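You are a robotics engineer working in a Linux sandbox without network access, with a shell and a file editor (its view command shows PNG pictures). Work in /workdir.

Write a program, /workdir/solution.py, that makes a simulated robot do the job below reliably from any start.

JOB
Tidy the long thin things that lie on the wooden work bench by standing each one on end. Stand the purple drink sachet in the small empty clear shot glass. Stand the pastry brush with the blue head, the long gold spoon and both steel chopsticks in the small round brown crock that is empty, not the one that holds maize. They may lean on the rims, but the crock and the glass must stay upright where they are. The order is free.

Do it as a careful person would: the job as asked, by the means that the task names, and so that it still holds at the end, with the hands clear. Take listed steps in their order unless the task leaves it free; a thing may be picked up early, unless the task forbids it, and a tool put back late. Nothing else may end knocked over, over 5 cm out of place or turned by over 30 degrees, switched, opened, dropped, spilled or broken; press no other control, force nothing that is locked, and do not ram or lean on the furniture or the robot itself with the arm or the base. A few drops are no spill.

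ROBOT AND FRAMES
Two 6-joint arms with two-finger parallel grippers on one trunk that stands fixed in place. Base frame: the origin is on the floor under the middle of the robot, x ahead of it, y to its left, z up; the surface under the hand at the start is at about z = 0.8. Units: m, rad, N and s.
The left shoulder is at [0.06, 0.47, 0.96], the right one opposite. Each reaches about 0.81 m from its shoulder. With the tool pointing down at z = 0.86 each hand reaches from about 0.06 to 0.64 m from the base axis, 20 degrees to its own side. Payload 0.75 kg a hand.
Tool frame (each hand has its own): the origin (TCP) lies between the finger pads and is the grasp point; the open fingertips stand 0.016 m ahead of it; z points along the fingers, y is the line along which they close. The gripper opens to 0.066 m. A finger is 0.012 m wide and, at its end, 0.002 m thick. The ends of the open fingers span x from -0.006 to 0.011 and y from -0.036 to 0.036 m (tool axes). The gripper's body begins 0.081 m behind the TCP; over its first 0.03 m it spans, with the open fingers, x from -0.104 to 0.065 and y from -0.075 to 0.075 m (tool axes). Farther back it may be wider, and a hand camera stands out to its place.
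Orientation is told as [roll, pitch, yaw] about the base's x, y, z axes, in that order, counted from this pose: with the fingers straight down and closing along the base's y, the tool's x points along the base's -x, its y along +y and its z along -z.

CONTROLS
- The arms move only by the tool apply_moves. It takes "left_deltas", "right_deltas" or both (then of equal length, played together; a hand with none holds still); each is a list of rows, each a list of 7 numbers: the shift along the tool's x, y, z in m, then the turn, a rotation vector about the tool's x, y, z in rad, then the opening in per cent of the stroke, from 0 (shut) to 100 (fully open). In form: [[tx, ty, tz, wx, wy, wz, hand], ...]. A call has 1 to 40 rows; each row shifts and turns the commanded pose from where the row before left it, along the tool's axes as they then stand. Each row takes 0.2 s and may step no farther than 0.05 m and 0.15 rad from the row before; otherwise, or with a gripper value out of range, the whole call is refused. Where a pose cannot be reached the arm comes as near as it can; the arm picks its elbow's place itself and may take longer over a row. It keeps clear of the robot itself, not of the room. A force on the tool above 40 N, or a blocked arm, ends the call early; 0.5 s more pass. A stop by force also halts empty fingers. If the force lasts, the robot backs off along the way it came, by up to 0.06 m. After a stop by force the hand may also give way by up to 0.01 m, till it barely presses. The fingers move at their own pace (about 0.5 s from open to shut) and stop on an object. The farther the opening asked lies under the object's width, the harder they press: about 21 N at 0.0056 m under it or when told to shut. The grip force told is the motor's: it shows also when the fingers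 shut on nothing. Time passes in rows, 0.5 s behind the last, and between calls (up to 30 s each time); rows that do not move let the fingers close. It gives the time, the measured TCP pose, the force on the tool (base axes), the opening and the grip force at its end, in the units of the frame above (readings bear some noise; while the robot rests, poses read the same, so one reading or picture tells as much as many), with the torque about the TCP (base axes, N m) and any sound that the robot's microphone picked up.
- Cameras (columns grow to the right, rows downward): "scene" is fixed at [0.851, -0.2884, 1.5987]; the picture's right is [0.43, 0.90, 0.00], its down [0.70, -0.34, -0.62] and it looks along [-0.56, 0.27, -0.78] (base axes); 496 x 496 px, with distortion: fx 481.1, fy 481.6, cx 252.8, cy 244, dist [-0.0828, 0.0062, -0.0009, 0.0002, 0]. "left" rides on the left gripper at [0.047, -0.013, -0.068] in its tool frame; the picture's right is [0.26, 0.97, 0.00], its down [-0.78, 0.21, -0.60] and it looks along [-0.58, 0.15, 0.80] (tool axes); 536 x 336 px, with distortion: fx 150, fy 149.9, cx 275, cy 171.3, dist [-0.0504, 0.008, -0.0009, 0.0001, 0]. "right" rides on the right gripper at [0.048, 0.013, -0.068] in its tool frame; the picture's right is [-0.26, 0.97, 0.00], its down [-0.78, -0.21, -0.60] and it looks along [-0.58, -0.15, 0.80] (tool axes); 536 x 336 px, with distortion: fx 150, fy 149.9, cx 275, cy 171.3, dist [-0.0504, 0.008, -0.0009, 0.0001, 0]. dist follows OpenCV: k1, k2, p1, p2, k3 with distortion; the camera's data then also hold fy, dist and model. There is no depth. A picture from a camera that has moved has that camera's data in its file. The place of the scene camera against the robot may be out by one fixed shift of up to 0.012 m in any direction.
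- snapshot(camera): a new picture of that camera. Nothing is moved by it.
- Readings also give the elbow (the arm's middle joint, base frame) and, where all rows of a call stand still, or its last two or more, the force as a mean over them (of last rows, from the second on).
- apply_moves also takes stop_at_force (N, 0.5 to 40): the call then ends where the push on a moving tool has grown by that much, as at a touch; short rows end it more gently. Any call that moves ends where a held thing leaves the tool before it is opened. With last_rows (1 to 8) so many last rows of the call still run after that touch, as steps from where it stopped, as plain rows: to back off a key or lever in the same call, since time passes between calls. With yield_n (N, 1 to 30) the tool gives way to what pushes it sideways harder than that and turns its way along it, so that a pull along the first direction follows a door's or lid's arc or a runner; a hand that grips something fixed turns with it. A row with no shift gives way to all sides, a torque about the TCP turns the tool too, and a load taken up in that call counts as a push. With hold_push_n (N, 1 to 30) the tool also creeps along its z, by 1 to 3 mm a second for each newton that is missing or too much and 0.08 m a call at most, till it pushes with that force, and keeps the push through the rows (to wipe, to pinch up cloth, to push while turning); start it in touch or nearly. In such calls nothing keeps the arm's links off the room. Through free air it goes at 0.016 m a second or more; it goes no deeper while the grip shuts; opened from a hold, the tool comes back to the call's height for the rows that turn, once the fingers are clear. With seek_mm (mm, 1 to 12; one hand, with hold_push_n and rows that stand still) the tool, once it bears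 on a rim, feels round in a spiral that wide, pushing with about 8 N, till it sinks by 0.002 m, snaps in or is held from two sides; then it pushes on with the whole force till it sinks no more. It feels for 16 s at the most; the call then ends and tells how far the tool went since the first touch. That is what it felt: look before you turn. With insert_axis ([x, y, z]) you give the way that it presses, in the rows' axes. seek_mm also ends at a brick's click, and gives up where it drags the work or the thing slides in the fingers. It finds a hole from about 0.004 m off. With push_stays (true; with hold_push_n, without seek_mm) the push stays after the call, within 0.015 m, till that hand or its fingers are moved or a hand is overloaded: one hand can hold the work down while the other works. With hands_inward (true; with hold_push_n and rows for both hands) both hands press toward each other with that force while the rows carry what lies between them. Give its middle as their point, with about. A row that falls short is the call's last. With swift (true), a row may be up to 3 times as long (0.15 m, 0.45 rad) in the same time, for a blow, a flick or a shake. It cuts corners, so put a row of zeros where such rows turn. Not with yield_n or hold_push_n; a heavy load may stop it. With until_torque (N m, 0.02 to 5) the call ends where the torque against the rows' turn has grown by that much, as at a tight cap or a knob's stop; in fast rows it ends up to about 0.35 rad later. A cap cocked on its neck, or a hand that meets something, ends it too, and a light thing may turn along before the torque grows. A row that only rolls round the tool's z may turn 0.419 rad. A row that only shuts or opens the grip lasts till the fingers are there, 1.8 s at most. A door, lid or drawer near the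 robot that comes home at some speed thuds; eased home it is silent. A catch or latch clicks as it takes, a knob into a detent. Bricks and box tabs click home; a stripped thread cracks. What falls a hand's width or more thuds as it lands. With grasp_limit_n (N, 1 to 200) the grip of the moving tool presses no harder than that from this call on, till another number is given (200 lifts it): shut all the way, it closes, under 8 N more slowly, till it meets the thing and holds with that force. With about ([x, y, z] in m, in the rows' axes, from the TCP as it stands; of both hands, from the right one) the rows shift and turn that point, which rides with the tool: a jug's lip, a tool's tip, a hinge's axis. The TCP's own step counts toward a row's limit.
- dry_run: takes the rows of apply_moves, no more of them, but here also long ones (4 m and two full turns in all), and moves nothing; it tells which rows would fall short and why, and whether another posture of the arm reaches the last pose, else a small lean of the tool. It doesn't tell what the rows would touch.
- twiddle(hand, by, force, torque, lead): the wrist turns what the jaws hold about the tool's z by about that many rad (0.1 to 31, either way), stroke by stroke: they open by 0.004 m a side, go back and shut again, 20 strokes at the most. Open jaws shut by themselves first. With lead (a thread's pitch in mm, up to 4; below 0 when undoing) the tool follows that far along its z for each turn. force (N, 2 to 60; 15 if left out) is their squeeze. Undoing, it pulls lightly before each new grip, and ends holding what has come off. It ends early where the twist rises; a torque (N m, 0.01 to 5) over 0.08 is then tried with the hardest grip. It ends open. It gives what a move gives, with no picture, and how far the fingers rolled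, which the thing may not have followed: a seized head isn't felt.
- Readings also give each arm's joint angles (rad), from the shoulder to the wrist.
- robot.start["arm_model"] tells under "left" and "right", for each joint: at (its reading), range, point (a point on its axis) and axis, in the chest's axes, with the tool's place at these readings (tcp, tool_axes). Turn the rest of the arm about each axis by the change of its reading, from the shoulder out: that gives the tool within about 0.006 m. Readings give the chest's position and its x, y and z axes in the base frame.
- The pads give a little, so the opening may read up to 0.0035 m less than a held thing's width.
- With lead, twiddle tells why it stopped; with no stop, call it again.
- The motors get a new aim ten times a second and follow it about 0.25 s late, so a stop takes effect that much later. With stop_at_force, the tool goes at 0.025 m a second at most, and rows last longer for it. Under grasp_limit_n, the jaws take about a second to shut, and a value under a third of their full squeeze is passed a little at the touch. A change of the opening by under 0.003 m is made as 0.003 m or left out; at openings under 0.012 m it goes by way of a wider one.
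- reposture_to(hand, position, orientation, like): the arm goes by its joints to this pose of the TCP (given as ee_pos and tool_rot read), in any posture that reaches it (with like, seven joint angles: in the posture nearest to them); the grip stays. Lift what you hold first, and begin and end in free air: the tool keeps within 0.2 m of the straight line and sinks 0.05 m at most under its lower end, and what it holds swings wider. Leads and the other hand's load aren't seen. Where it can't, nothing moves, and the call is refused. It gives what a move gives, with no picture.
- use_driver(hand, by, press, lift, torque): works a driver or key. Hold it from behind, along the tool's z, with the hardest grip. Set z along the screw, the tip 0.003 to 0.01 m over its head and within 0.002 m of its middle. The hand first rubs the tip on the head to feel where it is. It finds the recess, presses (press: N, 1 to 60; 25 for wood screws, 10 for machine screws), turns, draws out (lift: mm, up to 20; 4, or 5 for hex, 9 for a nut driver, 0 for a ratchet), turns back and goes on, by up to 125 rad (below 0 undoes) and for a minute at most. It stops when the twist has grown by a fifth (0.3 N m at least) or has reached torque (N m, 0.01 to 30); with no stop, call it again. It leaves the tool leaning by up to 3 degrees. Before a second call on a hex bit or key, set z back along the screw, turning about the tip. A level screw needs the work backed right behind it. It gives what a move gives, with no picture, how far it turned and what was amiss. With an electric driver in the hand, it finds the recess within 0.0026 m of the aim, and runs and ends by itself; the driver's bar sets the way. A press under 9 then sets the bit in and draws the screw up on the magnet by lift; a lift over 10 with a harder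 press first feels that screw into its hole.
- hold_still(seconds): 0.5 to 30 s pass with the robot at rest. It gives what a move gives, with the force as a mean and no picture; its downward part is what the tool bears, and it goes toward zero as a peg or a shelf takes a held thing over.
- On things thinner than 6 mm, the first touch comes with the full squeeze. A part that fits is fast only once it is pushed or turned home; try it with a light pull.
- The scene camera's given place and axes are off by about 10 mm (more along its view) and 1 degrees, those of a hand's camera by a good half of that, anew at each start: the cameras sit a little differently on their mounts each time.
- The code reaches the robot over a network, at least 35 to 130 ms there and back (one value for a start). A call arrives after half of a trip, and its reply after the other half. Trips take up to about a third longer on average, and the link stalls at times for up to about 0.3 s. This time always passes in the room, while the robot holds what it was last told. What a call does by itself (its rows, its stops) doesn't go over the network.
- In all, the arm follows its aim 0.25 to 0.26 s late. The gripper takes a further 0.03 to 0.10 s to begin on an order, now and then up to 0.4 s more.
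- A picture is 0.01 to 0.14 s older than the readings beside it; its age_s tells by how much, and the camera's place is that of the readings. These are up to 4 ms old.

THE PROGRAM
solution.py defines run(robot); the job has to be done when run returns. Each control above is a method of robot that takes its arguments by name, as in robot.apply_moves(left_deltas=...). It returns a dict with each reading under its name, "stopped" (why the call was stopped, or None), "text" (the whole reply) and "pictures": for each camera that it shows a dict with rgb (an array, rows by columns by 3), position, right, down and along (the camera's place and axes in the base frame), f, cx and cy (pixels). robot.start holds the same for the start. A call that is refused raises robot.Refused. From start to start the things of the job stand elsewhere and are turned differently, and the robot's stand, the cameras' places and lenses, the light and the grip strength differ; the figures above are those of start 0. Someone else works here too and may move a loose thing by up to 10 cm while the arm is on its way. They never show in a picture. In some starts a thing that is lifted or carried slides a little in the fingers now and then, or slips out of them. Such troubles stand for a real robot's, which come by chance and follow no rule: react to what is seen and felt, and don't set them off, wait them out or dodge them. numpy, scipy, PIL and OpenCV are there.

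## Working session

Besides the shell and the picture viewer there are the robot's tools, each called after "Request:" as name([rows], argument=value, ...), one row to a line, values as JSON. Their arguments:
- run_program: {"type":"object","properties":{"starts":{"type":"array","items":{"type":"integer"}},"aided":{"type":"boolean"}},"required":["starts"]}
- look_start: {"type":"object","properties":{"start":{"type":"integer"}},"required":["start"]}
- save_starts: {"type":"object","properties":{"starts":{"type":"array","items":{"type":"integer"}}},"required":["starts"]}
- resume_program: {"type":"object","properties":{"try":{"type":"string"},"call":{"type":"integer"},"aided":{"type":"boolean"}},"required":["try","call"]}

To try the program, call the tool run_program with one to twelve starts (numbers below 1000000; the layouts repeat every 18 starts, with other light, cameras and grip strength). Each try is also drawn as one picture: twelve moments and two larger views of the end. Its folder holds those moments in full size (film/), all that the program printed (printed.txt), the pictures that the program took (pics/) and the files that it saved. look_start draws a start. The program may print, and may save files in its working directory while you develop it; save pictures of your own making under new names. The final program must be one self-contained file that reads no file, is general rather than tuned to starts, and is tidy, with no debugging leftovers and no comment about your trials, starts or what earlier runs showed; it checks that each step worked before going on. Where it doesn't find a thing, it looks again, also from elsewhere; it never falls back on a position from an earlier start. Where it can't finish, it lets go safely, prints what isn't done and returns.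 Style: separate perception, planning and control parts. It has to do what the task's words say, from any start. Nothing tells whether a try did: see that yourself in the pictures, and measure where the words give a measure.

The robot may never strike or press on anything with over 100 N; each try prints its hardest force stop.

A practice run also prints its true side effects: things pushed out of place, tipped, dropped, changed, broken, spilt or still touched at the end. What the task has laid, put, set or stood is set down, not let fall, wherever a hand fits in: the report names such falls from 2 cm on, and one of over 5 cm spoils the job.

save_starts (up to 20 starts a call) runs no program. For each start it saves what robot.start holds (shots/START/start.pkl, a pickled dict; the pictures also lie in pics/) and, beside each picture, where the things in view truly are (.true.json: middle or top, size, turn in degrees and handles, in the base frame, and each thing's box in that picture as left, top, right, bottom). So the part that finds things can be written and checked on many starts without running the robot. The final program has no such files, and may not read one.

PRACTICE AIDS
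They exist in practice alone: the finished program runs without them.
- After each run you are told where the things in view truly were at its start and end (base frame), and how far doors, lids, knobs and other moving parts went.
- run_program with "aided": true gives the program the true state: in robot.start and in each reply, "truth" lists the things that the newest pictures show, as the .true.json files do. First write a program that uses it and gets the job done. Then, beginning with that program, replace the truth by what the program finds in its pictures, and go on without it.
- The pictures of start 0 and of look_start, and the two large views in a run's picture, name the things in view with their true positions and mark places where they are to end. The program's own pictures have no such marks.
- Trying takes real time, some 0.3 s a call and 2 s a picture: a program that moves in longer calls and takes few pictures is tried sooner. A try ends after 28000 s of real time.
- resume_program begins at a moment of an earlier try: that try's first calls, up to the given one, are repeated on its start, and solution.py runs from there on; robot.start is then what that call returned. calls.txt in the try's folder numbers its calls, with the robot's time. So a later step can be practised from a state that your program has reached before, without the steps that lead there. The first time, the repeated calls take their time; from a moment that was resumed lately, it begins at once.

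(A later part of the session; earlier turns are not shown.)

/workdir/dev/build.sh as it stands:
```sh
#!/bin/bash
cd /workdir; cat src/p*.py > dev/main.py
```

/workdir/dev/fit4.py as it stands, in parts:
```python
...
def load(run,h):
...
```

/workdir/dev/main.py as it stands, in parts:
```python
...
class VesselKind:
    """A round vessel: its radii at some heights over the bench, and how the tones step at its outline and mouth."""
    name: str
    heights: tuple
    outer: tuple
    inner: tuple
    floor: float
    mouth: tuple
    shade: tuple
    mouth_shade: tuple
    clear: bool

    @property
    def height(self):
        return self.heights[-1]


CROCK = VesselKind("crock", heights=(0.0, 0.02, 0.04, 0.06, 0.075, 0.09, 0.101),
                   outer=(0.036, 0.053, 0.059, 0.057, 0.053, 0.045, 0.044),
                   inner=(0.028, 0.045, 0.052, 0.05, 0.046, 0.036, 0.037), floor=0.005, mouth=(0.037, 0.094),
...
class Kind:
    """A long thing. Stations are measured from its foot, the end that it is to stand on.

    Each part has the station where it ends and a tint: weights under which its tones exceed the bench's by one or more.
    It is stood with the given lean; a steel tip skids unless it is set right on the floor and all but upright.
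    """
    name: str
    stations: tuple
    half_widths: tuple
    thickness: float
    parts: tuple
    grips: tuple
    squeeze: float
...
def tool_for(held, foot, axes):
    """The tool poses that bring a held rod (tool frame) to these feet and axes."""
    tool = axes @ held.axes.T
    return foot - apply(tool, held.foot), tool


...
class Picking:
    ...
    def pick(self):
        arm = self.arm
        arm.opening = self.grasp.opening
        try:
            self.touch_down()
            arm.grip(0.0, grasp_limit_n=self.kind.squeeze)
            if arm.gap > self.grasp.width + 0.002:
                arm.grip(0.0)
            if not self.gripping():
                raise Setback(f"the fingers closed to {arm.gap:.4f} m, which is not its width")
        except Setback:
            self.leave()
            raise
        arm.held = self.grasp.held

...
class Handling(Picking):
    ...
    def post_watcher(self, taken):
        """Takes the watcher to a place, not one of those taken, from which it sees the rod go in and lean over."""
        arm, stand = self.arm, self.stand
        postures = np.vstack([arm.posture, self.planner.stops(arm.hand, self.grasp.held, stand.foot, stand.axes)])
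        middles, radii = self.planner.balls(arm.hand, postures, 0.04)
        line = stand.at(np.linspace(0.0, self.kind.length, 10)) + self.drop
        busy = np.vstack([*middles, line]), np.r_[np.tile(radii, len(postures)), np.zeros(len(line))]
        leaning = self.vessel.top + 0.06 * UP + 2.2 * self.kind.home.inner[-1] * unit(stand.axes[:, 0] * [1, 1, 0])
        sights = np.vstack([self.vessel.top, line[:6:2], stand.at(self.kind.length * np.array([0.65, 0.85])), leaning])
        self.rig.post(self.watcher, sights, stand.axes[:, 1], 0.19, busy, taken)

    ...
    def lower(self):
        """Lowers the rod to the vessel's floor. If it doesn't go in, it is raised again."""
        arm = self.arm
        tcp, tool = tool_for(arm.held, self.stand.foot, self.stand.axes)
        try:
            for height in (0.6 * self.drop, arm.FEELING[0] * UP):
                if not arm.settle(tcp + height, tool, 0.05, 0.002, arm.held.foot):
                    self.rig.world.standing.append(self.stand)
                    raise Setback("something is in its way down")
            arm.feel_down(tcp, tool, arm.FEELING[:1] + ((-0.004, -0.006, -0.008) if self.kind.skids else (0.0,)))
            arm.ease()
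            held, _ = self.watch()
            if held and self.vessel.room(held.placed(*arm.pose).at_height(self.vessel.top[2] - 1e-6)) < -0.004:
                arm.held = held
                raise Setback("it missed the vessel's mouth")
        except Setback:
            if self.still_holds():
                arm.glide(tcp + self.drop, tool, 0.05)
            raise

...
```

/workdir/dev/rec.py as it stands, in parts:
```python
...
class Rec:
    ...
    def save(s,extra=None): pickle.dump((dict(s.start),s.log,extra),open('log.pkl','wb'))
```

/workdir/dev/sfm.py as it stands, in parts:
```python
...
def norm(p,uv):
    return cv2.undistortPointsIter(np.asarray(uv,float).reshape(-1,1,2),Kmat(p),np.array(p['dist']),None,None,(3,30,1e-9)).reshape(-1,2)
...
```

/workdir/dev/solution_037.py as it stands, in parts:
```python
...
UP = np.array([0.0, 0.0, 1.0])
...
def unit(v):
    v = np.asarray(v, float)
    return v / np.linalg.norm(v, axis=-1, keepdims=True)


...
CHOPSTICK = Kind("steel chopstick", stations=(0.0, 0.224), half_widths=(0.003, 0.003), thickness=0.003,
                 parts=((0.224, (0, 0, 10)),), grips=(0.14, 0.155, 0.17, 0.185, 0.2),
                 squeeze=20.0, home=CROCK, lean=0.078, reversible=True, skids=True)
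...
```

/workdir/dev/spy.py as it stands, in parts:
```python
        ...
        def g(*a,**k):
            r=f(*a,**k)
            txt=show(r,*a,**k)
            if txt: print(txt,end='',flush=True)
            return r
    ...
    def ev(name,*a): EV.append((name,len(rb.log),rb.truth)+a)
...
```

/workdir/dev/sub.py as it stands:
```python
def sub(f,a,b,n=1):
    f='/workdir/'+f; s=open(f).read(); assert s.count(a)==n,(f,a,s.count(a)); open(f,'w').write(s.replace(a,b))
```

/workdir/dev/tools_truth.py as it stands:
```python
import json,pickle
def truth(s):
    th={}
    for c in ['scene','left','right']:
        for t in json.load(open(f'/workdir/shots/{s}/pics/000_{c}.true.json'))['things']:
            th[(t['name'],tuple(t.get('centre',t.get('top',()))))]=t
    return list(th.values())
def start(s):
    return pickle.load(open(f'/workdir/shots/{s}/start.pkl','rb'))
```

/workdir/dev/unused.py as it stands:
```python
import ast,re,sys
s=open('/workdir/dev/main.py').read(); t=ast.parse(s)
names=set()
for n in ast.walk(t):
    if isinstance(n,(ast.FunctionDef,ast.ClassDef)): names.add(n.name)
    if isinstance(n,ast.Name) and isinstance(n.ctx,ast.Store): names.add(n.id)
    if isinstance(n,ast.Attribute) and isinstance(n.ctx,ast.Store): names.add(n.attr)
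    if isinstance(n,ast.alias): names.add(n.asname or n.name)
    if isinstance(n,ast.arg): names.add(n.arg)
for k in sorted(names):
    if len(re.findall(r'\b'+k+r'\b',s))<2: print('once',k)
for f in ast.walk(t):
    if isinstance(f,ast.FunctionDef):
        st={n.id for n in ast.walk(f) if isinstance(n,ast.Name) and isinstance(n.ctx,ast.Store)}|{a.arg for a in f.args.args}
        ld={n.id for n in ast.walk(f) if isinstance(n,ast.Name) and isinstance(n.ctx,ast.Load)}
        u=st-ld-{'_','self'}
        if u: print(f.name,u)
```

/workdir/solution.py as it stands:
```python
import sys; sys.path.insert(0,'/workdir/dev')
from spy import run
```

```bash
cd /workdir/dev && export OMP_NUM_THREADS=1 && cp solution_037.py ../solution.py && python t_skid2.py 038; python t_skid.py 038; cat > t_skid3.py <<'E'
from sets import *
for f in sorted(glob.glob('../runs/%s*/log.pkl'%sys.argv[1])):
    s,log,x=pickle.load(open(f,'rb')); ev=x['ev']
    for i,e in enumerate(ev):
        if e[0]=='standing' and e[4].kind.name==CHOPSTICK.name and ev[i-1][0]=='held':
            st=e[4]; g=next(q for q in ev[i::-1] if q[0]=='plan')[3]; n0=ev[i-1][1]
            u=unit(st.axes[:,0]*[1,1,0]); F=np.stack([u,np.cross(UP,u),UP],-1); p0=np.array(log[n0-2][2][g.hand+'_ee_pos']); out=[]
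            for n in (n0-6,n0-5,n0-4,n0-3,n0-2,n0):
                r=log[n][2]
                if g.hand+'_ee_pos' not in r: continue
                t=min([t for t in r['truth'] if t['name']==CHOPSTICK.name],key=lambda t:np.linalg.norm((t['centre']-st.middle)[:2]))
                out.append('%.1f,%.1f,%.1f f%d'%(*(1000*(r[g.hand+'_ee_pos']-p0)@F),round(1000*t['foot_top_z'][0])-800))
            print(f[17:-8],' | '.join(out[-4:]),'t%d'%abs(t['tilt']-90))
E
python t_skid3.py 03[368]
```

```text
615 s170 -3:33,-1,17 t4 y-5 | -2:33,0,17 t4 y-7 | +0:34,-2,-3 t35 y-4 | +1:34,-3,-3 t35 y-5 SKID
615 s185 -3:35,2,20 t3 y-8 | -2:34,2,17 t3 y-10 | +0:38,3,17 t5 y-3 
626 s200 -3:34,0,18 t5 y5 | -2:34,0,19 t5 y9 | +0:38,4,16 t8 y22 
626 s140 -3:33,0,17 t4 y10 | +0:35,0,17 t5 y6 
643 s185 -3:36,1,17 t4 y7 | -2:35,1,17 t4 y9 | +0:38,3,16 t7 y18 
643 s200 -3:34,-1,17 t3 y4 
038_start615 145 s170 tw160 plan [ 34.   0. 919.] pre [ 33.   0. 917.] seenfoot [ 27.   2. 809.] post [ 34.  -3. 897.] SKID
038_start615 180 s185 tw160 plan [ 34.   0. 919.] pre [ 34.   2. 917.] seenfoot [ 28.  -0. 805.] post [ 38.   3. 917.] 
038_start626 163 s200 tw160 plan [ 34.  -0. 919.] pre [ 34.  -0. 919.] seenfoot [ 23.  -4. 804.] post [ 38.   4. 916.] 
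038_start626 187 s140 tw160 plan [ 34.  -0. 919.] pre [ 33.   0. 917.] seenfoot [ 26.   1. 805.] post [ 35.  -0. 917.] 
038_start643 151 s185 tw160 plan [ 34.   0. 919.] pre [ 35.   1. 917.] seenfoot [ 26.  -0. 806.] post [ 38.   3. 916.] 
038_start643 179 s200 tw 40 plan [ 33.   0. 919.] pre [ 34.  -1. 917.] seenfoot [ 27.  -1. 806.] post [ 34.  -1. 917.] 
500 0.0,0.0,0.0 f5 | 0.0,0.0,0.2 f5 | 0.0,0.0,0.0 f5 | -0.1,0.1,-0.5 f5 t35
500 -0.8,0.5,10.5 f15 | 0.1,0.0,0.0 f5 | 0.0,0.0,0.0 f5 | -0.0,0.1,-0.2 f5 t4
505 -1.2,1.1,13.3 f18 | 0.0,0.0,0.1 f5 | 0.0,0.0,0.0 f5 | -0.0,0.1,0.0 f5 t7
505 -0.8,0.1,2.1 f7 | -0.1,-0.1,0.1 f5 | 0.0,0.0,0.0 f5 | -0.0,-0.1,0.0 f5 t4
506 -0.3,-0.9,-0.4 f5 | -0.1,-0.5,-0.5 f5 | 0.0,0.0,0.0 f5 | -0.1,-0.0,-0.1 f5 t4
506 -0.1,0.1,0.1 f5 | 0.0,0.0,0.1 f5 | 0.0,0.0,0.0 f5 | -0.1,0.3,-0.2 f5 t7
508 -0.1,-0.5,14.1 f19 | 0.1,0.1,0.0 f5 | 0.0,0.0,0.0 f5 | 0.0,0.0,0.0 f5 t5
508 0.1,-0.3,12.8 f18 | 0.2,-0.2,0.1 f5 | 0.0,0.0,0.0 f5 | -0.4,0.4,-0.5 f5 t8
604 -0.5,-0.2,0.0 f5 | 0.1,0.1,0.0 f5 | 0.0,0.0,0.0 f5 | -0.1,-0.4,0.1 f5 t7
604 -0.3,-0.1,0.1 f5 | -0.3,-0.1,0.2 f5 | 0.0,0.0,0.0 f5 | 0.9,-0.4,-3.5 f5 t6
606 0.1,0.1,16.3 f22 | -0.1,0.4,-0.4 f5 | 0.0,0.0,0.0 f5 | 0.2,-0.1,-0.6 f5 t7
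606 -0.2,-1.1,0.1 f5 | -0.3,0.0,-0.1 f5 | 0.0,0.0,0.0 f5 | 0.0,0.0,0.0 f5 t15
607 -0.1,-0.1,15.0 f20 | 0.0,0.0,0.0 f5 | 0.0,0.0,0.0 f5 | 0.0,0.0,0.0 f5 t15
607 -0.3,0.7,0.1 f5 | 0.3,0.5,1.6 f7 | 0.0,0.0,0.0 f5 | -0.7,0.6,-3.0 f5 t4
608 -0.0,-0.2,0.5 f5 | 0.0,-0.1,0.0 f5 | 0.0,0.0,0.0 f5 | -0.3,-0.1,0.0 f5 t5
608 0.0,0.0,0.0 f5 | 0.0,0.1,0.2 f5 | 0.0,0.0,0.0 f5 | -0.1,-0.1,-1.6 f5 t5
610 -0.5,-0.8,13.6 f19 | 0.1,0.0,0.0 f5 | 0.0,0.0,0.0 f5 | -0.0,0.1,0.0 f5 t35
610 0.7,-1.1,10.3 f15 | 0.1,-0.1,-0.1 f5 | 0.0,0.0,0.0 f5 | -0.2,0.6,0.5 f5 t7
611 -0.4,-1.6,14.9 f20 | 0.0,-0.2,0.0 f5 | 0.0,0.0,0.0 f5 | 0.1,-0.1,0.0 f5 t5
611 -0.2,0.0,0.0 f5 | -0.1,-0.0,-0.1 f5 | 0.0,0.0,0.0 f5 | 0.0,0.0,0.0 f5 t6
615 -0.1,0.2,9.6 f15 | -0.2,-0.4,-0.4 f5 | 0.0,0.0,0.0 f5 | 0.0,0.0,0.0 f5 t35
615 1.0,0.8,0.0 f5 | 0.5,-0.7,2.4 f8 | 0.0,0.0,0.0 f5 | -0.1,0.1,-0.1 f5 t5
626 -0.1,0.2,16.0 f23 | 0.1,0.0,-0.3 f7 | 0.0,0.0,0.0 f7 | -0.0,0.1,-0.1 f5 t8
626 -0.1,-1.2,-0.1 f5 | 0.1,-0.1,-0.2 f5 | 0.0,0.0,0.0 f5 | 0.0,0.0,0.0 f5 t5
643 0.3,-1.0,16.1 f21 | 0.7,-0.5,-0.1 f5 | 0.0,0.0,0.0 f5 | 0.1,-0.3,0.5 f5 t7
643 -0.8,1.7,11.9 f17 | -0.1,0.2,0.1 f5 | 0.0,0.0,0.0 f5 | -0.0,0.1,0.0 f5 t3
```

```bash
cd /workdir/dev && grep -n "\* \[1, 1, 0\])" ../src/*.py; python - <<'E'
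from sub import sub
sub('src/p3_world.py','''    @property
    def sway(self):''','''    @property
    def rimward(self):
        """The level direction in which a standing rod leans."""
        return unit(self.axes[:, 0] * [1, 1, 0])

    @property
    def sway(self):''')
sub('src/p3_world.py','a steel tip skids unless it is set right on the floor and all but upright.','a steel tip skids unless it is set all but upright, right on floor and rim.')
sub('src/p7_job.py','unit(stand.axes[:, 0] * [1, 1, 0])','stand.rimward')
sub('src/p7_job.py','''        arm = self.arm
        tcp, tool = tool_for(arm.held, self.stand.foot, self.stand.axes)
        try:''','''        arm = self.arm
        nearer, last_steps = (0.002, (-0.004, -0.006, -0.008)) if self.kind.skids else (0.0, (0.0,))
        tcp, tool = tool_for(arm.held, self.stand.foot + nearer * self.stand.rimward, self.stand.axes)
        try:''')
sub('src/p7_job.py','arm.FEELING[:1] + ((-0.004, -0.006, -0.008) if self.kind.skids else (0.0,)))','arm.FEELING[:1] + last_steps)')
E
cd .. && sh dev/build.sh && cp dev/main.py solution.py && cp dev/main.py dev/solution_039.py && awk 'length>120' solution.py; python dev/unused.py; diff dev/solution_037.py solution.py
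```

```text
../src/p4_see.py:253:    sight = unit((centre - pictures[0].place) * [1, 1, 0])
../src/p7_job.py:108:        leaning = self.vessel.top + 0.06 * UP + 2.2 * self.kind.home.inner[-1] * unit(stand.axes[:, 0] * [1, 1, 0])
439c439
<     It is stood with the given lean; a steel tip skids unless it is set right on the floor and all but upright.
---
>     It is stood with the given lean; a steel tip skids unless it is set all but upright, right on floor and rim.
519a520,524
>     def rimward(self):
>         """The level direction in which a standing rod leans."""
>         return unit(self.axes[:, 0] * [1, 1, 0])
> 
>     @property
1757c1762
<         leaning = self.vessel.top + 0.06 * UP + 2.2 * self.kind.home.inner[-1] * unit(stand.axes[:, 0] * [1, 1, 0])
---
>         leaning = self.vessel.top + 0.06 * UP + 2.2 * self.kind.home.inner[-1] * stand.rimward
1804c1809,1810
<         tcp, tool = tool_for(arm.held, self.stand.foot, self.stand.axes)
---
>         nearer, last_steps = (0.002, (-0.004, -0.006, -0.008)) if self.kind.skids else (0.0, (0.0,))
>         tcp, tool = tool_for(arm.held, self.stand.foot + nearer * self.stand.rimward, self.stand.axes)
1810c1816
<             arm.feel_down(tcp, tool, arm.FEELING[:1] + ((-0.004, -0.006, -0.008) if self.kind.skids else (0.0,)))
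---
>             arm.feel_down(tcp, tool, arm.FEELING[:1] + last_steps)
```

Request:
run_program(starts=[704,705,706,708,710,711,713,714,716,717,719,721], aided=false)

```text
start 704: the program ran to its end; ended at 462 s after 197 calls; force stops 0; side effects: none; picture: runs/039_start704/film.png
truly, at the start (base frame, m): drink sachet middle [0.395, -0.147, 0.804], turned -95.0 degrees; shot top [0.52, -0.118, 0.808], turned 60.0 degrees; pastry brush middle [0.43, -0.38, 0.806], turned -21.0 degrees; long spoon middle [0.423, 0.409, 0.802], turned -35.0 degrees; steel chopstick middle [0.45, -0.23, 0.802], turned -180.0 degrees; steel chopstick middle [0.38, 0.234, 0.802], turned 3.0 degrees; small crock middle [0.468, 0.061, 0.851], turned -18.0 degrees; small glass middle [0.521, -0.117, 0.828], turned 60.0 degrees; stone mortar middle [0.665, -0.22, 0.843], turned 90.0 degrees; rice wine bowl middle [0.63, 0.142, 0.823], turned 90.0 degrees; garlic clove middle [0.604, -0.375, 0.81], turned 90.0 degrees; side dish plate middle [0.62, -0.375, 0.81], turned 90.0 degrees; soybean measuring cup middle [0.635, 0.27, 0.85], turned -90.0 degrees; garlic clove middle [0.628, -0.375, 0.81], turned 90.0 degrees; tea cup middle [0.675, -0.08, 0.833], turned 90.0 degrees; steel cup middle [0.655, 0.01, 0.839], turned 90.0 degrees
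truly, at the end (base frame, m): drink sachet middle [0.537, -0.122, 0.867], turned -10.0 degrees; shot top [0.52, -0.118, 0.808], turned 60.0 degrees; pastry brush middle [0.5, 0.067, 0.907], turned -163.0 degrees; crock top [0.468, 0.061, 0.805], turned -18.0 degrees; long spoon middle [0.432, 0.069, 0.903], turned -13.0 degrees; steel chopstick middle [0.462, 0.025, 0.917], turned -109.0 degrees; steel chopstick middle [0.48, 0.097, 0.917], turned -107.0 degrees; garlic clove middle [0.604, -0.375, 0.81], turned 90.0 degrees; side dish plate middle [0.62, -0.375, 0.81], turned 90.0 degrees
truly, parts that move: hand vacuum power button slides from 0 (shut) to 2 (open) mm: -0 at the start, -0 to -0 on the way, -0 at the end
Setback with the drink sachet: it is no longer seen where it lay.
Done: each thing was seen to stand in its vessel.

start 705: the program ran to its end; ended at 407 s after 187 calls; force stops 0; side effects: none; picture: runs/039_start705/film.png
truly, at the start (base frame, m): drink sachet middle [0.447, -0.194, 0.804], turned -32.0 degrees; shot top [0.55, -0.16, 0.808], turned 90.0 degrees; pastry brush middle [0.36, -0.418, 0.806], turned 123.0 degrees; long spoon middle [0.454, 0.341, 0.802], turned 54.0 degrees; steel chopstick middle [0.437, -0.267, 0.802], turned 176.0 degrees; steel chopstick middle [0.431, 0.112, 0.802], turned -141.0 degrees; small crock middle [0.53, -0.05, 0.851], turned 90.0 degrees; rice wine bowl middle [0.63, 0.092, 0.823], turned 90.0 degrees; small glass middle [0.55, -0.159, 0.828], turned 90.0 degrees; soybean measuring cup middle [0.635, 0.22, 0.85], turned -90.0 degrees; steel cup middle [0.655, -0.04, 0.839], turned 90.0 degrees; stone mortar middle [0.665, -0.27, 0.843], turned 90.0 degrees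; garlic clove middle [0.604, -0.425, 0.81], turned 90.0 degrees; side dish plate middle [0.62, -0.425, 0.81], turned 90.0 degrees; garlic clove middle [0.628, -0.425, 0.81], turned 90.0 degrees
truly, at the end (base frame, m): drink sachet middle [0.556, -0.144, 0.867], turned -108.0 degrees; shot top [0.55, -0.16, 0.808], turned 90.0 degrees; pastry brush middle [0.561, -0.04, 0.908], turned -163.0 degrees; crock top [0.53, -0.05, 0.805], turned 90.0 degrees; long spoon middle [0.499, -0.032, 0.909], turned -38.0 degrees; steel chopstick middle [0.501, -0.074, 0.916], turned -152.0 degrees; steel chopstick middle [0.528, -0.088, 0.916], turned -120.0 degrees; garlic clove middle [0.604, -0.425, 0.81], turned 90.0 degrees; side dish plate middle [0.62, -0.425, 0.81], turned 90.0 degrees; hand vacuum middle [0.536, 0.75, 0.821], turned -180.0 degrees; garlic clove middle [0.628, -0.425, 0.81], turned 90.0 degrees
truly, parts that move: hand vacuum power button slides from 0 (shut) to 2 (open) mm: -0 at the start, -0 to -0 on the way, -0 at the end
Done: each thing was seen to stand in its vessel.

start 706: the program ran to its end; ended at 414 s after 183 calls; force stops 0; side effects: none; picture: runs/039_start706/film.png
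truly, at the start (base frame, m): drink sachet middle [0.37, -0.136, 0.804], turned 114.0 degrees; shot top [0.462, -0.184, 0.808], turned 152.0 degrees; pastry brush middle [0.407, -0.395, 0.806], turned -33.0 degrees; long spoon middle [0.366, 0.426, 0.802], turned 51.0 degrees; steel chopstick middle [0.408, -0.278, 0.802], turned 3.0 degrees; steel chopstick middle [0.387, 0.186, 0.802], turned -2.0 degrees; small crock middle [0.463, 0.076, 0.851], turned 60.0 degrees; small glass middle [0.461, -0.183, 0.828], turned 152.0 degrees; rice wine bowl middle [0.63, 0.142, 0.823], turned 90.0 degrees; soybean measuring cup middle [0.635, 0.27, 0.85], turned -90.0 degrees; steel cup middle [0.655, 0.01, 0.839], turned 90.0 degrees; tea cup middle [0.675, -0.08, 0.833], turned 90.0 degrees
truly, at the end (base frame, m): drink sachet middle [0.477, -0.191, 0.867], turned 159.0 degrees; shot top [0.462, -0.184, 0.808], turned 152.0 degrees; pastry brush middle [0.494, 0.082, 0.907], turned -159.0 degrees; crock top [0.463, 0.076, 0.805], turned 60.0 degrees; long spoon middle [0.431, 0.093, 0.903], turned -29.0 degrees; steel chopstick middle [0.463, 0.04, 0.916], turned 93.0 degrees; steel chopstick middle [0.438, 0.051, 0.917], turned 39.0 degrees
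truly, parts that move: hand vacuum power button slides from 0 (shut) to 2 (open) mm: -0 at the start, -0 to -0 on the way, -0 at the end
Done: each thing was seen to stand in its vessel.

start 708: the program ran to its end; ended at 449 s after 189 calls; force stops 0; side effects: none; picture: runs/039_start708/film.png
truly, at the start (base frame, m): drink sachet middle [0.495, -0.23, 0.804], turned -170.0 degrees; shot top [0.572, -0.056, 0.808], turned -12.0 degrees; pastry brush middle [0.409, -0.451, 0.806], turned 10.0 degrees; long spoon middle [0.317, 0.304, 0.802], turned -88.0 degrees; steel chopstick middle [0.45, -0.28, 0.802], turned -180.0 degrees; steel chopstick middle [0.478, 0.13, 0.802], turned -129.0 degrees; small crock middle [0.412, -0.071, 0.851], turned -42.0 degrees; small glass middle [0.573, -0.056, 0.828], turned -12.0 degrees; rice wine bowl middle [0.63, 0.092, 0.823], turned 90.0 degrees; steel cup middle [0.655, -0.04, 0.839], turned 90.0 degrees; soybean measuring cup middle [0.635, 0.22, 0.85], turned -90.0 degrees; stone mortar middle [0.665, -0.27, 0.843], turned 90.0 degrees; garlic clove middle [0.604, -0.425, 0.81], turned 90.0 degrees; tea cup middle [0.675, -0.13, 0.833], turned 90.0 degrees; side dish plate middle [0.62, -0.425, 0.81], turned 90.0 degrees; garlic clove middle [0.628, -0.425, 0.81], turned 90.0 degrees
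truly, at the end (base frame, m): drink sachet middle [0.58, -0.039, 0.867], turned 71.0 degrees; shot top [0.573, -0.055, 0.808], turned -14.0 degrees; pastry brush middle [0.444, -0.061, 0.906], turned -159.0 degrees; crock top [0.412, -0.071, 0.805], turned -42.0 degrees; long spoon middle [0.375, -0.071, 0.905], turned -2.0 degrees; steel chopstick middle [0.417, -0.109, 0.916], turned -66.0 degrees; steel chopstick middle [0.421, -0.036, 0.917], turned 75.0 degrees; garlic clove middle [0.604, -0.425, 0.81], turned 90.0 degrees; side dish plate middle [0.62, -0.425, 0.81], turned 90.0 degrees; garlic clove middle [0.628, -0.425, 0.81], turned 90.0 degrees
truly, parts that move: hand vacuum power button slides from 0 (shut) to 2 (open) mm: -0 at the start, -0 to -0 on the way, -0 at the end
Done: each thing was seen to stand in its vessel.

start 710: the program ran to its end; ended at 678 s after 281 calls; force stops 0; side effects: none; picture: runs/039_start710/film.png
truly, at the start (base frame, m): drink sachet middle [0.518, -0.139, 0.804], turned 172.0 degrees; shot top [0.583, 0.01, 0.808], turned -8.0 degrees; pastry brush middle [0.483, -0.284, 0.806], turned 160.0 degrees; long spoon middle [0.501, 0.462, 0.802], turned 144.0 degrees; steel chopstick middle [0.488, -0.165, 0.802], turned 0.0 degrees; steel chopstick middle [0.51, 0.3, 0.802], turned -180.0 degrees; small crock middle [0.443, 0.029, 0.851], turned -128.0 degrees; small glass middle [0.584, 0.01, 0.828], turned -8.0 degrees; rice wine bowl middle [0.68, 0.192, 0.823], turned 90.0 degrees; soybean measuring cup middle [0.685, 0.32, 0.85], turned -90.0 degrees; steel cup middle [0.705, 0.06, 0.839], turned 90.0 degrees; tea cup middle [0.725, -0.03, 0.833], turned 90.0 degrees
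truly, at the end (base frame, m): drink sachet middle [0.545, -0.003, 0.804], turned 168.0 degrees; shot top [0.583, 0.021, 0.808], turned -13.0 degrees; pastry brush middle [0.451, -0.003, 0.908], turned 105.0 degrees; crock top [0.443, 0.029, 0.805], turned -128.0 degrees; long spoon middle [0.451, 0.064, 0.907], turned -103.0 degrees; steel chopstick middle [0.412, 0.01, 0.917], turned 29.0 degrees; steel chopstick middle [0.408, 0.034, 0.917], turned 167.0 degrees
truly, parts that move: hand vacuum power button slides from 0 (shut) to 2 (open) mm: -0 at the start, -0 to -0 on the way, -0 at the end
Setback with the drink sachet: the fingers closed to 0.0000 m, which is not its width.
Setback with the drink sachet: the fingers closed to 0.0000 m, which is not its width.
Setback with the drink sachet: the fingers closed to 0.0000 m, which is not its width.
Setback with the drink sachet: no way was found to take it and stand it.
Setback with the drink sachet: no way was found to take it and stand it.
Setback with the drink sachet: no way was found to take it and stand it.
Setback with the drink sachet: no way was found to take it and stand it.
Setback with the drink sachet: no way was found to take it and stand it.
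Setback with the drink sachet: no way was found to take it and stand it.
Setback with the drink sachet: no way was found to take it and stand it.
Setback with the drink sachet: no way was found to take it and stand it.
Setback with the drink sachet: no way was found to take it and stand it.
Not done: a drink sachet doesn't stand in the shot glass.

start 711: the program ran to its end; ended at 408 s after 176 calls; force stops 0; side effects: none; picture: runs/039_start711/film.png
truly, at the start (base frame, m): drink sachet middle [0.496, -0.239, 0.804], turned 33.0 degrees; shot top [0.63, -0.138, 0.808], turned 99.0 degrees; pastry brush middle [0.504, -0.436, 0.806], turned -148.0 degrees; long spoon middle [0.464, 0.344, 0.802], turned -174.0 degrees; steel chopstick middle [0.503, -0.323, 0.802], turned -13.0 degrees; steel chopstick middle [0.445, 0.14, 0.802], turned 20.0 degrees; small crock middle [0.489, -0.022, 0.851], turned 41.0 degrees; small glass middle [0.63, -0.137, 0.828], turned 99.0 degrees
truly, at the end (base frame, m): drink sachet middle [0.648, -0.14, 0.868], turned 176.0 degrees; shot top [0.632, -0.139, 0.808], turned 99.0 degrees; pastry brush middle [0.485, -0.056, 0.907], turned 87.0 degrees; crock top [0.489, -0.022, 0.805], turned 41.0 degrees; long spoon middle [0.491, 0.015, 0.908], turned -97.0 degrees; steel chopstick middle [0.524, -0.017, 0.917], turned -165.0 degrees; steel chopstick middle [0.45, -0.022, 0.916], turned -156.0 degrees; hand vacuum power button middle [0.506, 0.75, 0.897], slid to -0.0 (shut 0.0, open 0.002)
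truly, parts that move: hand vacuum power button slides from 0 (shut) to 2 (open) mm: -0 at the start, -0 to -0 on the way, -0 at the end
Done: each thing was seen to stand in its vessel.

start 713: the program ran to its end; ended at 405 s after 180 calls; force stops 0; side effects: none; picture: runs/039_start713/film.png
truly, at the start (base frame, m): drink sachet middle [0.506, -0.207, 0.804], turned -173.0 degrees; shot top [0.569, -0.027, 0.808], turned -161.0 degrees; pastry brush middle [0.353, -0.413, 0.806], turned -57.0 degrees; long spoon middle [0.392, 0.387, 0.802], turned -178.0 degrees; steel chopstick middle [0.45, -0.28, 0.802], turned -180.0 degrees; steel chopstick middle [0.526, 0.312, 0.802], turned 89.0 degrees; small crock middle [0.449, 0.062, 0.851], turned 173.0 degrees; small glass middle [0.568, -0.027, 0.828], turned -161.0 degrees; rice wine bowl middle [0.63, 0.092, 0.823], turned 90.0 degrees; soybean measuring cup middle [0.635, 0.22, 0.85], turned -90.0 degrees; steel cup middle [0.655, -0.04, 0.839], turned 90.0 degrees; stone mortar middle [0.665, -0.27, 0.843], turned 90.0 degrees; tea cup middle [0.675, -0.13, 0.833], turned 90.0 degrees
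truly, at the end (base frame, m): drink sachet middle [0.574, -0.01, 0.867], turned 78.0 degrees; shot top [0.569, -0.027, 0.808], turned -161.0 degrees; pastry brush middle [0.477, 0.081, 0.908], turned -150.0 degrees; crock top [0.449, 0.062, 0.805], turned 173.0 degrees; long spoon middle [0.412, 0.065, 0.908], turned -7.0 degrees; steel chopstick middle [0.458, 0.028, 0.917], turned -76.0 degrees; steel chopstick middle [0.439, 0.096, 0.917], turned 108.0 degrees; hand vacuum power button middle [0.455, 0.75, 0.897], slid to -0.0 (shut 0.0, open 0.002); garlic clove middle [0.604, -0.425, 0.81], turned 90.0 degrees; side dish plate middle [0.62, -0.425, 0.81], turned 90.0 degrees; garlic clove middle [0.628, -0.425, 0.81], turned 90.0 degrees; hand vacuum middle [0.536, 0.75, 0.821], turned -180.0 degrees
truly, parts that move: hand vacuum power button slides from 0 (shut) to 2 (open) mm: -0 at the start, -0 to -0 on the way, -0 at the end
Done: each thing was seen to stand in its vessel.

start 714: the program ran to its end; ended at 494 s after 220 calls; force stops 0; side effects: none; picture: runs/039_start714/film.png
truly, at the start (base frame, m): drink sachet middle [0.362, -0.177, 0.804], turned -141.0 degrees; shot top [0.542, -0.181, 0.808], turned 99.0 degrees; pastry brush middle [0.474, -0.362, 0.806], turned -129.0 degrees; long spoon middle [0.438, 0.361, 0.802], turned -35.0 degrees; steel chopstick middle [0.45, -0.23, 0.802], turned -180.0 degrees; steel chopstick middle [0.46, 0.25, 0.802], turned -180.0 degrees; small crock middle [0.422, 0.025, 0.851], turned 55.0 degrees; small glass middle [0.542, -0.18, 0.828], turned 99.0 degrees; rice wine bowl middle [0.63, 0.142, 0.823], turned 90.0 degrees; steel cup middle [0.655, 0.01, 0.839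], turned 90.0 degrees; soybean measuring cup middle [0.635, 0.27, 0.85], turned -90.0 degrees; stone mortar middle [0.665, -0.22, 0.843], turned 90.0 degrees; tea cup middle [0.675, -0.08, 0.833], turned 90.0 degrees; garlic clove middle [0.604, -0.375, 0.81], turned 90.0 degrees; side dish plate middle [0.62, -0.375, 0.81], turned 90.0 degrees; garlic clove middle [0.628, -0.375, 0.81], turned 90.0 degrees
truly, at the end (base frame, m): drink sachet middle [0.557, -0.188, 0.867], turned 158.0 degrees; shot top [0.542, -0.181, 0.808], turned 99.0 degrees; pastry brush middle [0.421, -0.009, 0.907], turned 86.0 degrees; crock top [0.422, 0.025, 0.805], turned 55.0 degrees; long spoon middle [0.432, 0.058, 0.902], turned -105.0 degrees; steel chopstick middle [0.385, 0.019, 0.917], turned -160.0 degrees; steel chopstick middle [0.401, 0.053, 0.917], turned 145.0 degrees; hand vacuum power button middle [0.456, 0.8, 0.897], slid to -0.0 (shut 0.0, open 0.002); garlic clove middle [0.604, -0.375, 0.81], turned 90.0 degrees
truly, parts that move: hand vacuum power button slides from 0 (shut) to 2 (open) mm: -0 at the start, -0 to -0 on the way, -0 at the end
Setback with the long spoon: a move was stopped (stopped in row 6 (left hand): the held thing left the tool; the commanded pose is now the measured one).
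Setback with the long spoon: it is no longer seen where it lay.
Done: each thing was seen to stand in its vessel.

start 716: the program ran to its end; ended at 436 s after 193 calls; force stops 0; side effects: none; picture: runs/039_start716/film.png
truly, at the start (base frame, m): drink sachet middle [0.466, -0.197, 0.804], turned -55.0 degrees; shot top [0.578, -0.108, 0.808], turned -170.0 degrees; pastry brush middle [0.401, -0.421, 0.806], turned 39.0 degrees; long spoon middle [0.5, 0.359, 0.802], turned -9.0 degrees; steel chopstick middle [0.45, -0.28, 0.802], turned -180.0 degrees; steel chopstick middle [0.46, 0.117, 0.802], turned -44.0 degrees; small crock middle [0.453, -0.044, 0.851], turned -13.0 degrees; small glass middle [0.577, -0.108, 0.828], turned -170.0 degrees; stone mortar middle [0.665, -0.27, 0.843], turned 90.0 degrees; tea cup middle [0.675, -0.13, 0.833], turned 90.0 degrees; steel cup middle [0.655, -0.04, 0.839], turned 90.0 degrees; rice wine bowl middle [0.63, 0.092, 0.823], turned 90.0 degrees; garlic clove middle [0.604, -0.425, 0.81], turned 90.0 degrees
truly, at the end (base frame, m): drink sachet middle [0.587, -0.095, 0.867], turned 54.0 degrees; shot top [0.578, -0.109, 0.808], turned -170.0 degrees; pastry brush middle [0.485, -0.033, 0.907], turned -167.0 degrees; crock top [0.453, -0.044, 0.805], turned -13.0 degrees; long spoon middle [0.418, -0.037, 0.907], turned -11.0 degrees; steel chopstick middle [0.447, -0.082, 0.916], turned -80.0 degrees; steel chopstick middle [0.452, -0.008, 0.917], turned -90.0 degrees; hand vacuum power button middle [0.456, 0.75, 0.897], slid to -0.0 (shut 0.0, open 0.002); garlic clove middle [0.604, -0.425, 0.81], turned 90.0 degrees; side dish plate middle [0.62, -0.425, 0.81], turned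 90.0 degrees; hand vacuum middle [0.536, 0.75, 0.821], turned -180.0 degrees; garlic clove middle [0.628, -0.425, 0.81], turned 90.0 degrees
truly, parts that move: hand vacuum power button slides from 0 (shut) to 2 (open) mm: -0 at the start, -0 to -0 on the way, -0 at the end
Done: each thing was seen to stand in its vessel.

start 717: the program ran to its end; ended at 496 s after 228 calls; force stops 0; side effects: none; picture: runs/039_start717/film.png
truly, at the start (base frame, m): drink sachet middle [0.48, -0.18, 0.804], turned -180.0 degrees; shot top [0.488, -0.128, 0.808], turned -5.0 degrees; pastry brush middle [0.447, -0.419, 0.806], turned 45.0 degrees; long spoon middle [0.455, 0.422, 0.802], turned 91.0 degrees; steel chopstick middle [0.466, -0.281, 0.802], turned -180.0 degrees; steel chopstick middle [0.424, 0.209, 0.802], turned -25.0 degrees; small crock middle [0.464, -0.007, 0.851], turned -92.0 degrees; small glass middle [0.489, -0.128, 0.828], turned -5.0 degrees; rice wine bowl middle [0.63, 0.142, 0.823], turned 90.0 degrees; stone mortar middle [0.665, -0.22, 0.843], turned 90.0 degrees; garlic clove middle [0.604, -0.375, 0.81], turned 90.0 degrees; steel cup middle [0.655, 0.01, 0.839], turned 90.0 degrees; side dish plate middle [0.62, -0.375, 0.81], turned 90.0 degrees; garlic clove middle [0.628, -0.375, 0.81], turned 90.0 degrees; soybean measuring cup middle [0.635, 0.27, 0.85], turned -90.0 degrees; tea cup middle [0.675, -0.08, 0.833], turned 90.0 degrees
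truly, at the end (base frame, m): drink sachet middle [0.485, -0.111, 0.868], turned 98.0 degrees; shot top [0.488, -0.127, 0.808], turned -5.0 degrees; pastry brush middle [0.495, 0.004, 0.907], turned -163.0 degrees; crock top [0.464, -0.007, 0.805], turned -92.0 degrees; long spoon middle [0.428, 0.0, 0.907], turned -9.0 degrees; steel chopstick middle [0.445, -0.037, 0.917], turned -117.0 degrees; steel chopstick middle [0.457, 0.028, 0.917], turned -75.0 degrees; garlic clove middle [0.604, -0.375, 0.81], turned 90.0 degrees
truly, parts that move: hand vacuum power button slides from 0 (shut) to 2 (open) mm: -0 at the start, -0 to -0 on the way, -0 at the end
Setback with the long spoon: it keeps moving in the fingers.
Done: each thing was seen to stand in its vessel.

start 719: the program ran to its end; ended at 504 s after 227 calls; force stops 1, the hardest at 44 N; side effects: none; picture: runs/039_start719/film.png
truly, at the start (base frame, m): drink sachet middle [0.48, -0.18, 0.804], turned -180.0 degrees; shot top [0.516, -0.109, 0.808], turned 59.0 degrees; pastry brush middle [0.39, -0.357, 0.806], turned 67.0 degrees; long spoon middle [0.393, 0.345, 0.802], turned -27.0 degrees; steel chopstick middle [0.467, -0.226, 0.802], turned 172.0 degrees; steel chopstick middle [0.421, 0.13, 0.802], turned 2.0 degrees; small crock middle [0.477, 0.013, 0.851], turned -14.0 degrees; small glass middle [0.517, -0.108, 0.828], turned 59.0 degrees; stone mortar middle [0.665, -0.22, 0.843], turned 90.0 degrees; rice wine bowl middle [0.63, 0.142, 0.823], turned 90.0 degrees; tea cup middle [0.675, -0.08, 0.833], turned 90.0 degrees; steel cup middle [0.655, 0.01, 0.839], turned 90.0 degrees; garlic clove middle [0.604, -0.375, 0.81], turned 90.0 degrees
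truly, at the end (base frame, m): drink sachet middle [0.519, -0.092, 0.867], turned 78.0 degrees; shot top [0.516, -0.109, 0.808], turned 60.0 degrees; pastry brush middle [0.508, 0.027, 0.907], turned -164.0 degrees; crock top [0.477, 0.013, 0.805], turned -14.0 degrees; long spoon middle [0.441, 0.015, 0.907], turned -3.0 degrees; steel chopstick middle [0.466, -0.024, 0.916], turned -124.0 degrees; steel chopstick middle [0.469, 0.048, 0.916], turned -96.0 degrees; garlic clove middle [0.604, -0.375, 0.81], turned 90.0 degrees
truly, parts that move: hand vacuum power button slides from 0 (shut) to 2 (open) mm: -0 at the start, -0 to -0 on the way, -0 at the end
Setback with the long spoon: a move was stopped (stopped in row 1 (left hand): the force on the tool passed its limit at 44 N (the readings are from after the stop); the commanded pose is now the measured one).
Done: each thing was seen to stand in its vessel.

start 721: the program ran to its end; ended at 472 s after 210 calls; force stops 0; side effects: none; picture: runs/039_start721/film.png
truly, at the start (base frame, m): drink sachet middle [0.444, -0.189, 0.804], turned -162.0 degrees; shot top [0.574, -0.007, 0.808], turned -144.0 degrees; pastry brush middle [0.356, -0.374, 0.806], turned 127.0 degrees; long spoon middle [0.408, 0.353, 0.802], turned 46.0 degrees; steel chopstick middle [0.45, -0.23, 0.802], turned -180.0 degrees; steel chopstick middle [0.44, 0.143, 0.802], turned 58.0 degrees; small crock middle [0.429, -0.072, 0.851], turned 169.0 degrees; small glass middle [0.573, -0.008, 0.828], turned -144.0 degrees; rice wine bowl middle [0.63, 0.142, 0.823], turned 90.0 degrees; steel cup middle [0.655, 0.01, 0.839], turned 90.0 degrees; soybean measuring cup middle [0.635, 0.27,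 0.85], turned -90.0 degrees; tea cup middle [0.675, -0.08, 0.833], turned 90.0 degrees
truly, at the end (base frame, m): drink sachet middle [0.583, 0.008, 0.868], turned 58.0 degrees; shot top [0.574, -0.006, 0.808], turned -144.0 degrees; pastry brush middle [0.461, -0.071, 0.907], turned -179.0 degrees; crock top [0.429, -0.072, 0.805], turned 169.0 degrees; long spoon middle [0.406, -0.043, 0.907], turned -54.0 degrees; steel chopstick middle [0.424, -0.111, 0.916], turned -85.0 degrees; steel chopstick middle [0.446, -0.041, 0.917], turned -122.0 degrees; garlic clove middle [0.604, -0.375, 0.81], turned 90.0 degrees
Setback with the pastry brush: it is no longer seen where it lay.
Setback with the long spoon: a move was stopped (stopped in row 10 (left hand): the held thing left the tool; the commanded pose is now the measured one).
Done: each thing was seen to stand in its vessel.
```

View /workdir/runs/039_start710/film.png

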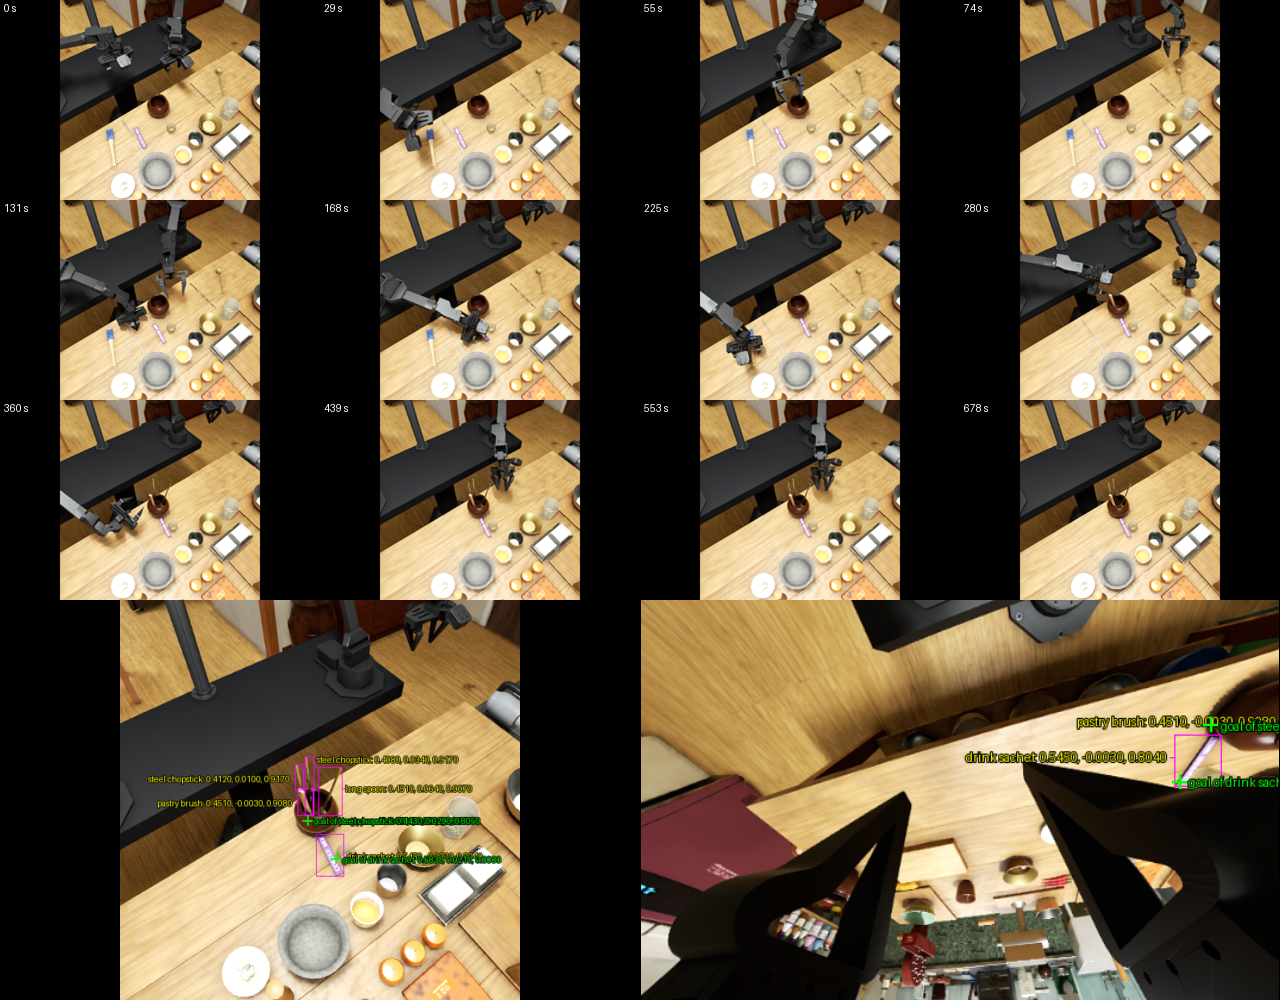

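```bash
cd /workdir; sed -n 44,112p runs/039_start710/calls.txt | awk '{printf "%s:%s%s ",$1,$2,substr($4,1,1)}'; echo; cat dev/sets.py
```

```text
44:76.9s 45:81.7a 46:117.2a 47:121.1a 48:121.1s 49:122.5a 50:123.6a 51:124.6a 52:125.5a 53:126.5a 54:127.2a 55:131.0a 56:133.6a 57:135.3a 58:139.1a 59:141.1a 60:141.1s 61:143.8a 62:143.8s 63:146.6a 64:146.6s 65:158.6a 66:158.7s 67:160.0a 68:161.2a 69:162.1a 70:166.5a 71:168.3a 72:170.0a 73:175.5a 74:175.5s 75:178.2a 76:178.2s 77:185.5a 78:185.6s 79:195.5a 80:195.5s 81:197.0a 82:198.1a 83:199.2a 84:203.3a 85:205.1a 86:206.8a 87:211.8a 88:211.9s 89:214.3a 90:214.3s 91:217.6a 92:217.7s 93:224.6a 94:229.0a 95:229.0s 96:230.4a 97:231.6a 98:232.5a 99:233.5a 100:234.2a 101:235.6a 102:235.6s 103:237.4a 104:246.3a 105:248.1a 106:249.0a 107:249.1s 108:250.2a 109:250.2s 110:252.2a 111:254.2a 112:255.5a 
"""Calibrated picture sets of finished runs, from their pics folders or logs. Cached in /tmp/sets."""
import glob,json,os,pickle,sys
import main
from main import *
from PIL import Image
from tools_truth import truth
np.set_printoptions(precision=3,suppress=True,linewidth=170)
Picture.__getstate__=lambda p:{k:v for k,v in p.__dict__.items() if k!='tones'}
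os.makedirs('/tmp/sets',exist_ok=True)
class Fake:
    def __init__(s,start): s.start=start
def build(run):
    f=f'/tmp/sets/{run}.pkl'
    if os.path.exists(f): return pickle.load(open(f,'rb'))
    n=int(run.split('start')[1]); d=f'/workdir/runs/{run}'
    if os.path.exists(d+'/log.pkl'): start,_,x=pickle.load(open(d+'/log.pkl','rb'))
    else: start=pickle.load(open(f'/workdir/shots/{n}/start.pkl','rb'))
    if os.path.exists(d+'/pics'):
        rig=Rig(Fake(start)); cal=rig.calibration; pics=[]
        for j in sorted(glob.glob(d+'/pics/*.json')):
            call,hand=os.path.basename(j)[:-5].split('_')
            if call=='000' or hand not in HANDS: continue
            data=json.load(open(j)); data['rgb']=np.array(Image.open(j[:-5]+'.png').convert('RGB'))
            p=Picture(data,hand,None); pl,ax=cal.mounts[hand]; tool=p.axes@ax.T
            p.posture=cal.arms[hand].solve(p.place-tool@pl,tool); p.call=int(call); pics.append(p)
        cal.fit(pics[:20]); pics=[cal.correct(p) for p in pics]
    else: pics=x['pics']
    pickle.dump(pics,open(f,'wb')); return pics
def runs(): return sorted(os.path.basename(f)[:-4] for f in glob.glob('/tmp/sets/*.pkl'))
def true_rods(run):
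    K={k.name:k for k in JOB}
    R=[Rod.lying(K[t['name']],np.r_[t['centre'][:2],np.radians(t['yaw'])]) for t in truth(int(run.split('start')[1])%18) if t['name'] in K]
    return [r for i,r in enumerate(R) if all(np.linalg.norm(r.middle-q.middle)>.005 for q in R[:i])]
def n(run):
    try: return run,len(build(run))
    except Exception as e: return run,repr(e)
if __name__=='__main__':
    import multiprocessing as mp
    with mp.Pool(2) as p: print(p.map(n,[os.path.basename(d) for a in sys.argv[1:] for d in sorted(glob.glob('/workdir/runs/'+a+'*'))],1))
```

```bash
cd /workdir && python - <<'E'
from PIL import Image,ImageDraw
import glob
f=sorted(x for x in glob.glob('/workdir/runs/039_start710/pics/*.png') if '/000' not in x)
sel=[f[i] for i in (20,21,24,25,28,29)]
o=Image.new('RGB',(536*3,336*2))
for i,x in enumerate(sel):
    m=Image.open(x).convert('RGB'); ImageDraw.Draw(m).text((4,4),x[-13:],fill='red'); o.paste(m,(i//2*536,i%2*336))
o.save('/tmp/a.png')
E
```

```text
(no output)
```

View /tmp/a.png

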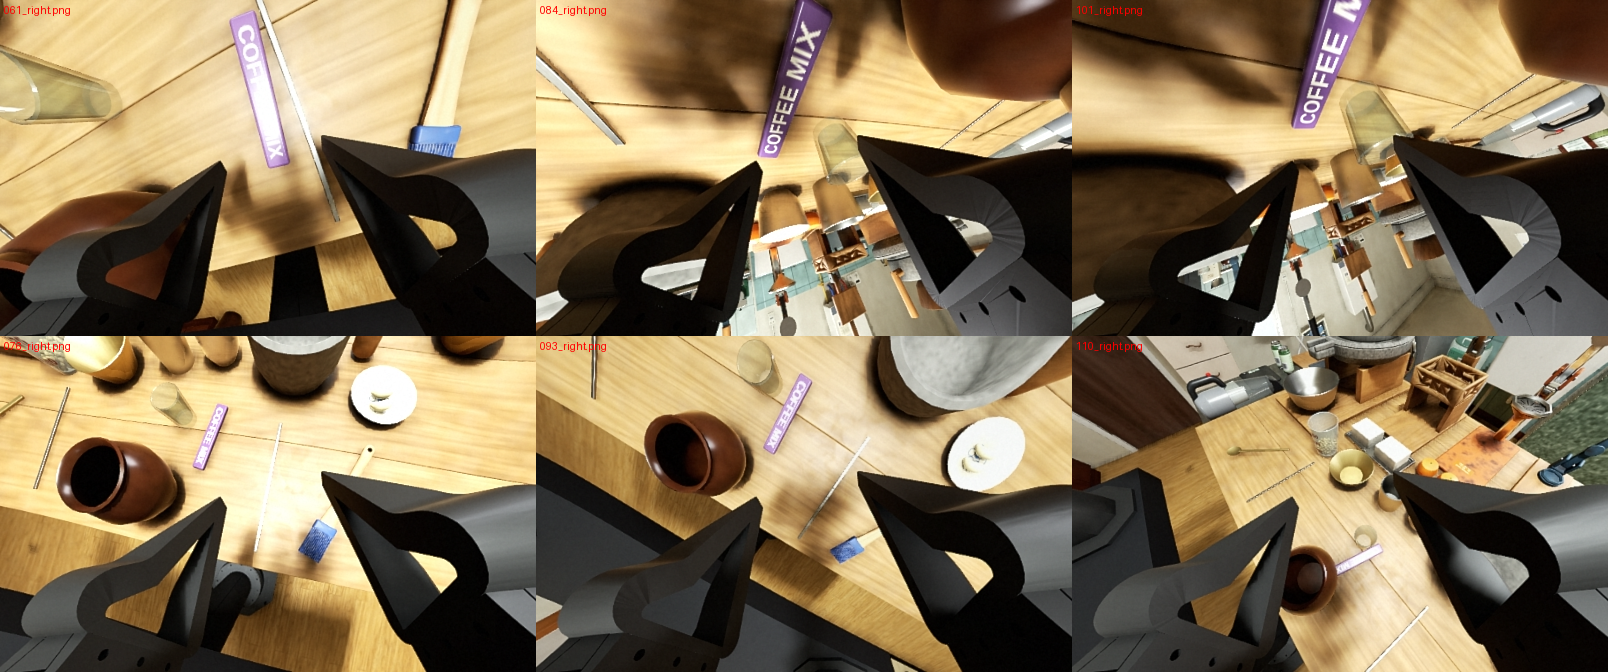

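Request:
save_starts(starts=[710,717,719])

```text
shots/710: start.pkl, pics/000_scene.true.json, pics/000_right.true.json, pics/000_left.true.json
shots/717: start.pkl, pics/000_scene.true.json, pics/000_right.true.json, pics/000_left.true.json
shots/719: start.pkl, pics/000_scene.true.json, pics/000_right.true.json, pics/000_left.true.json
```

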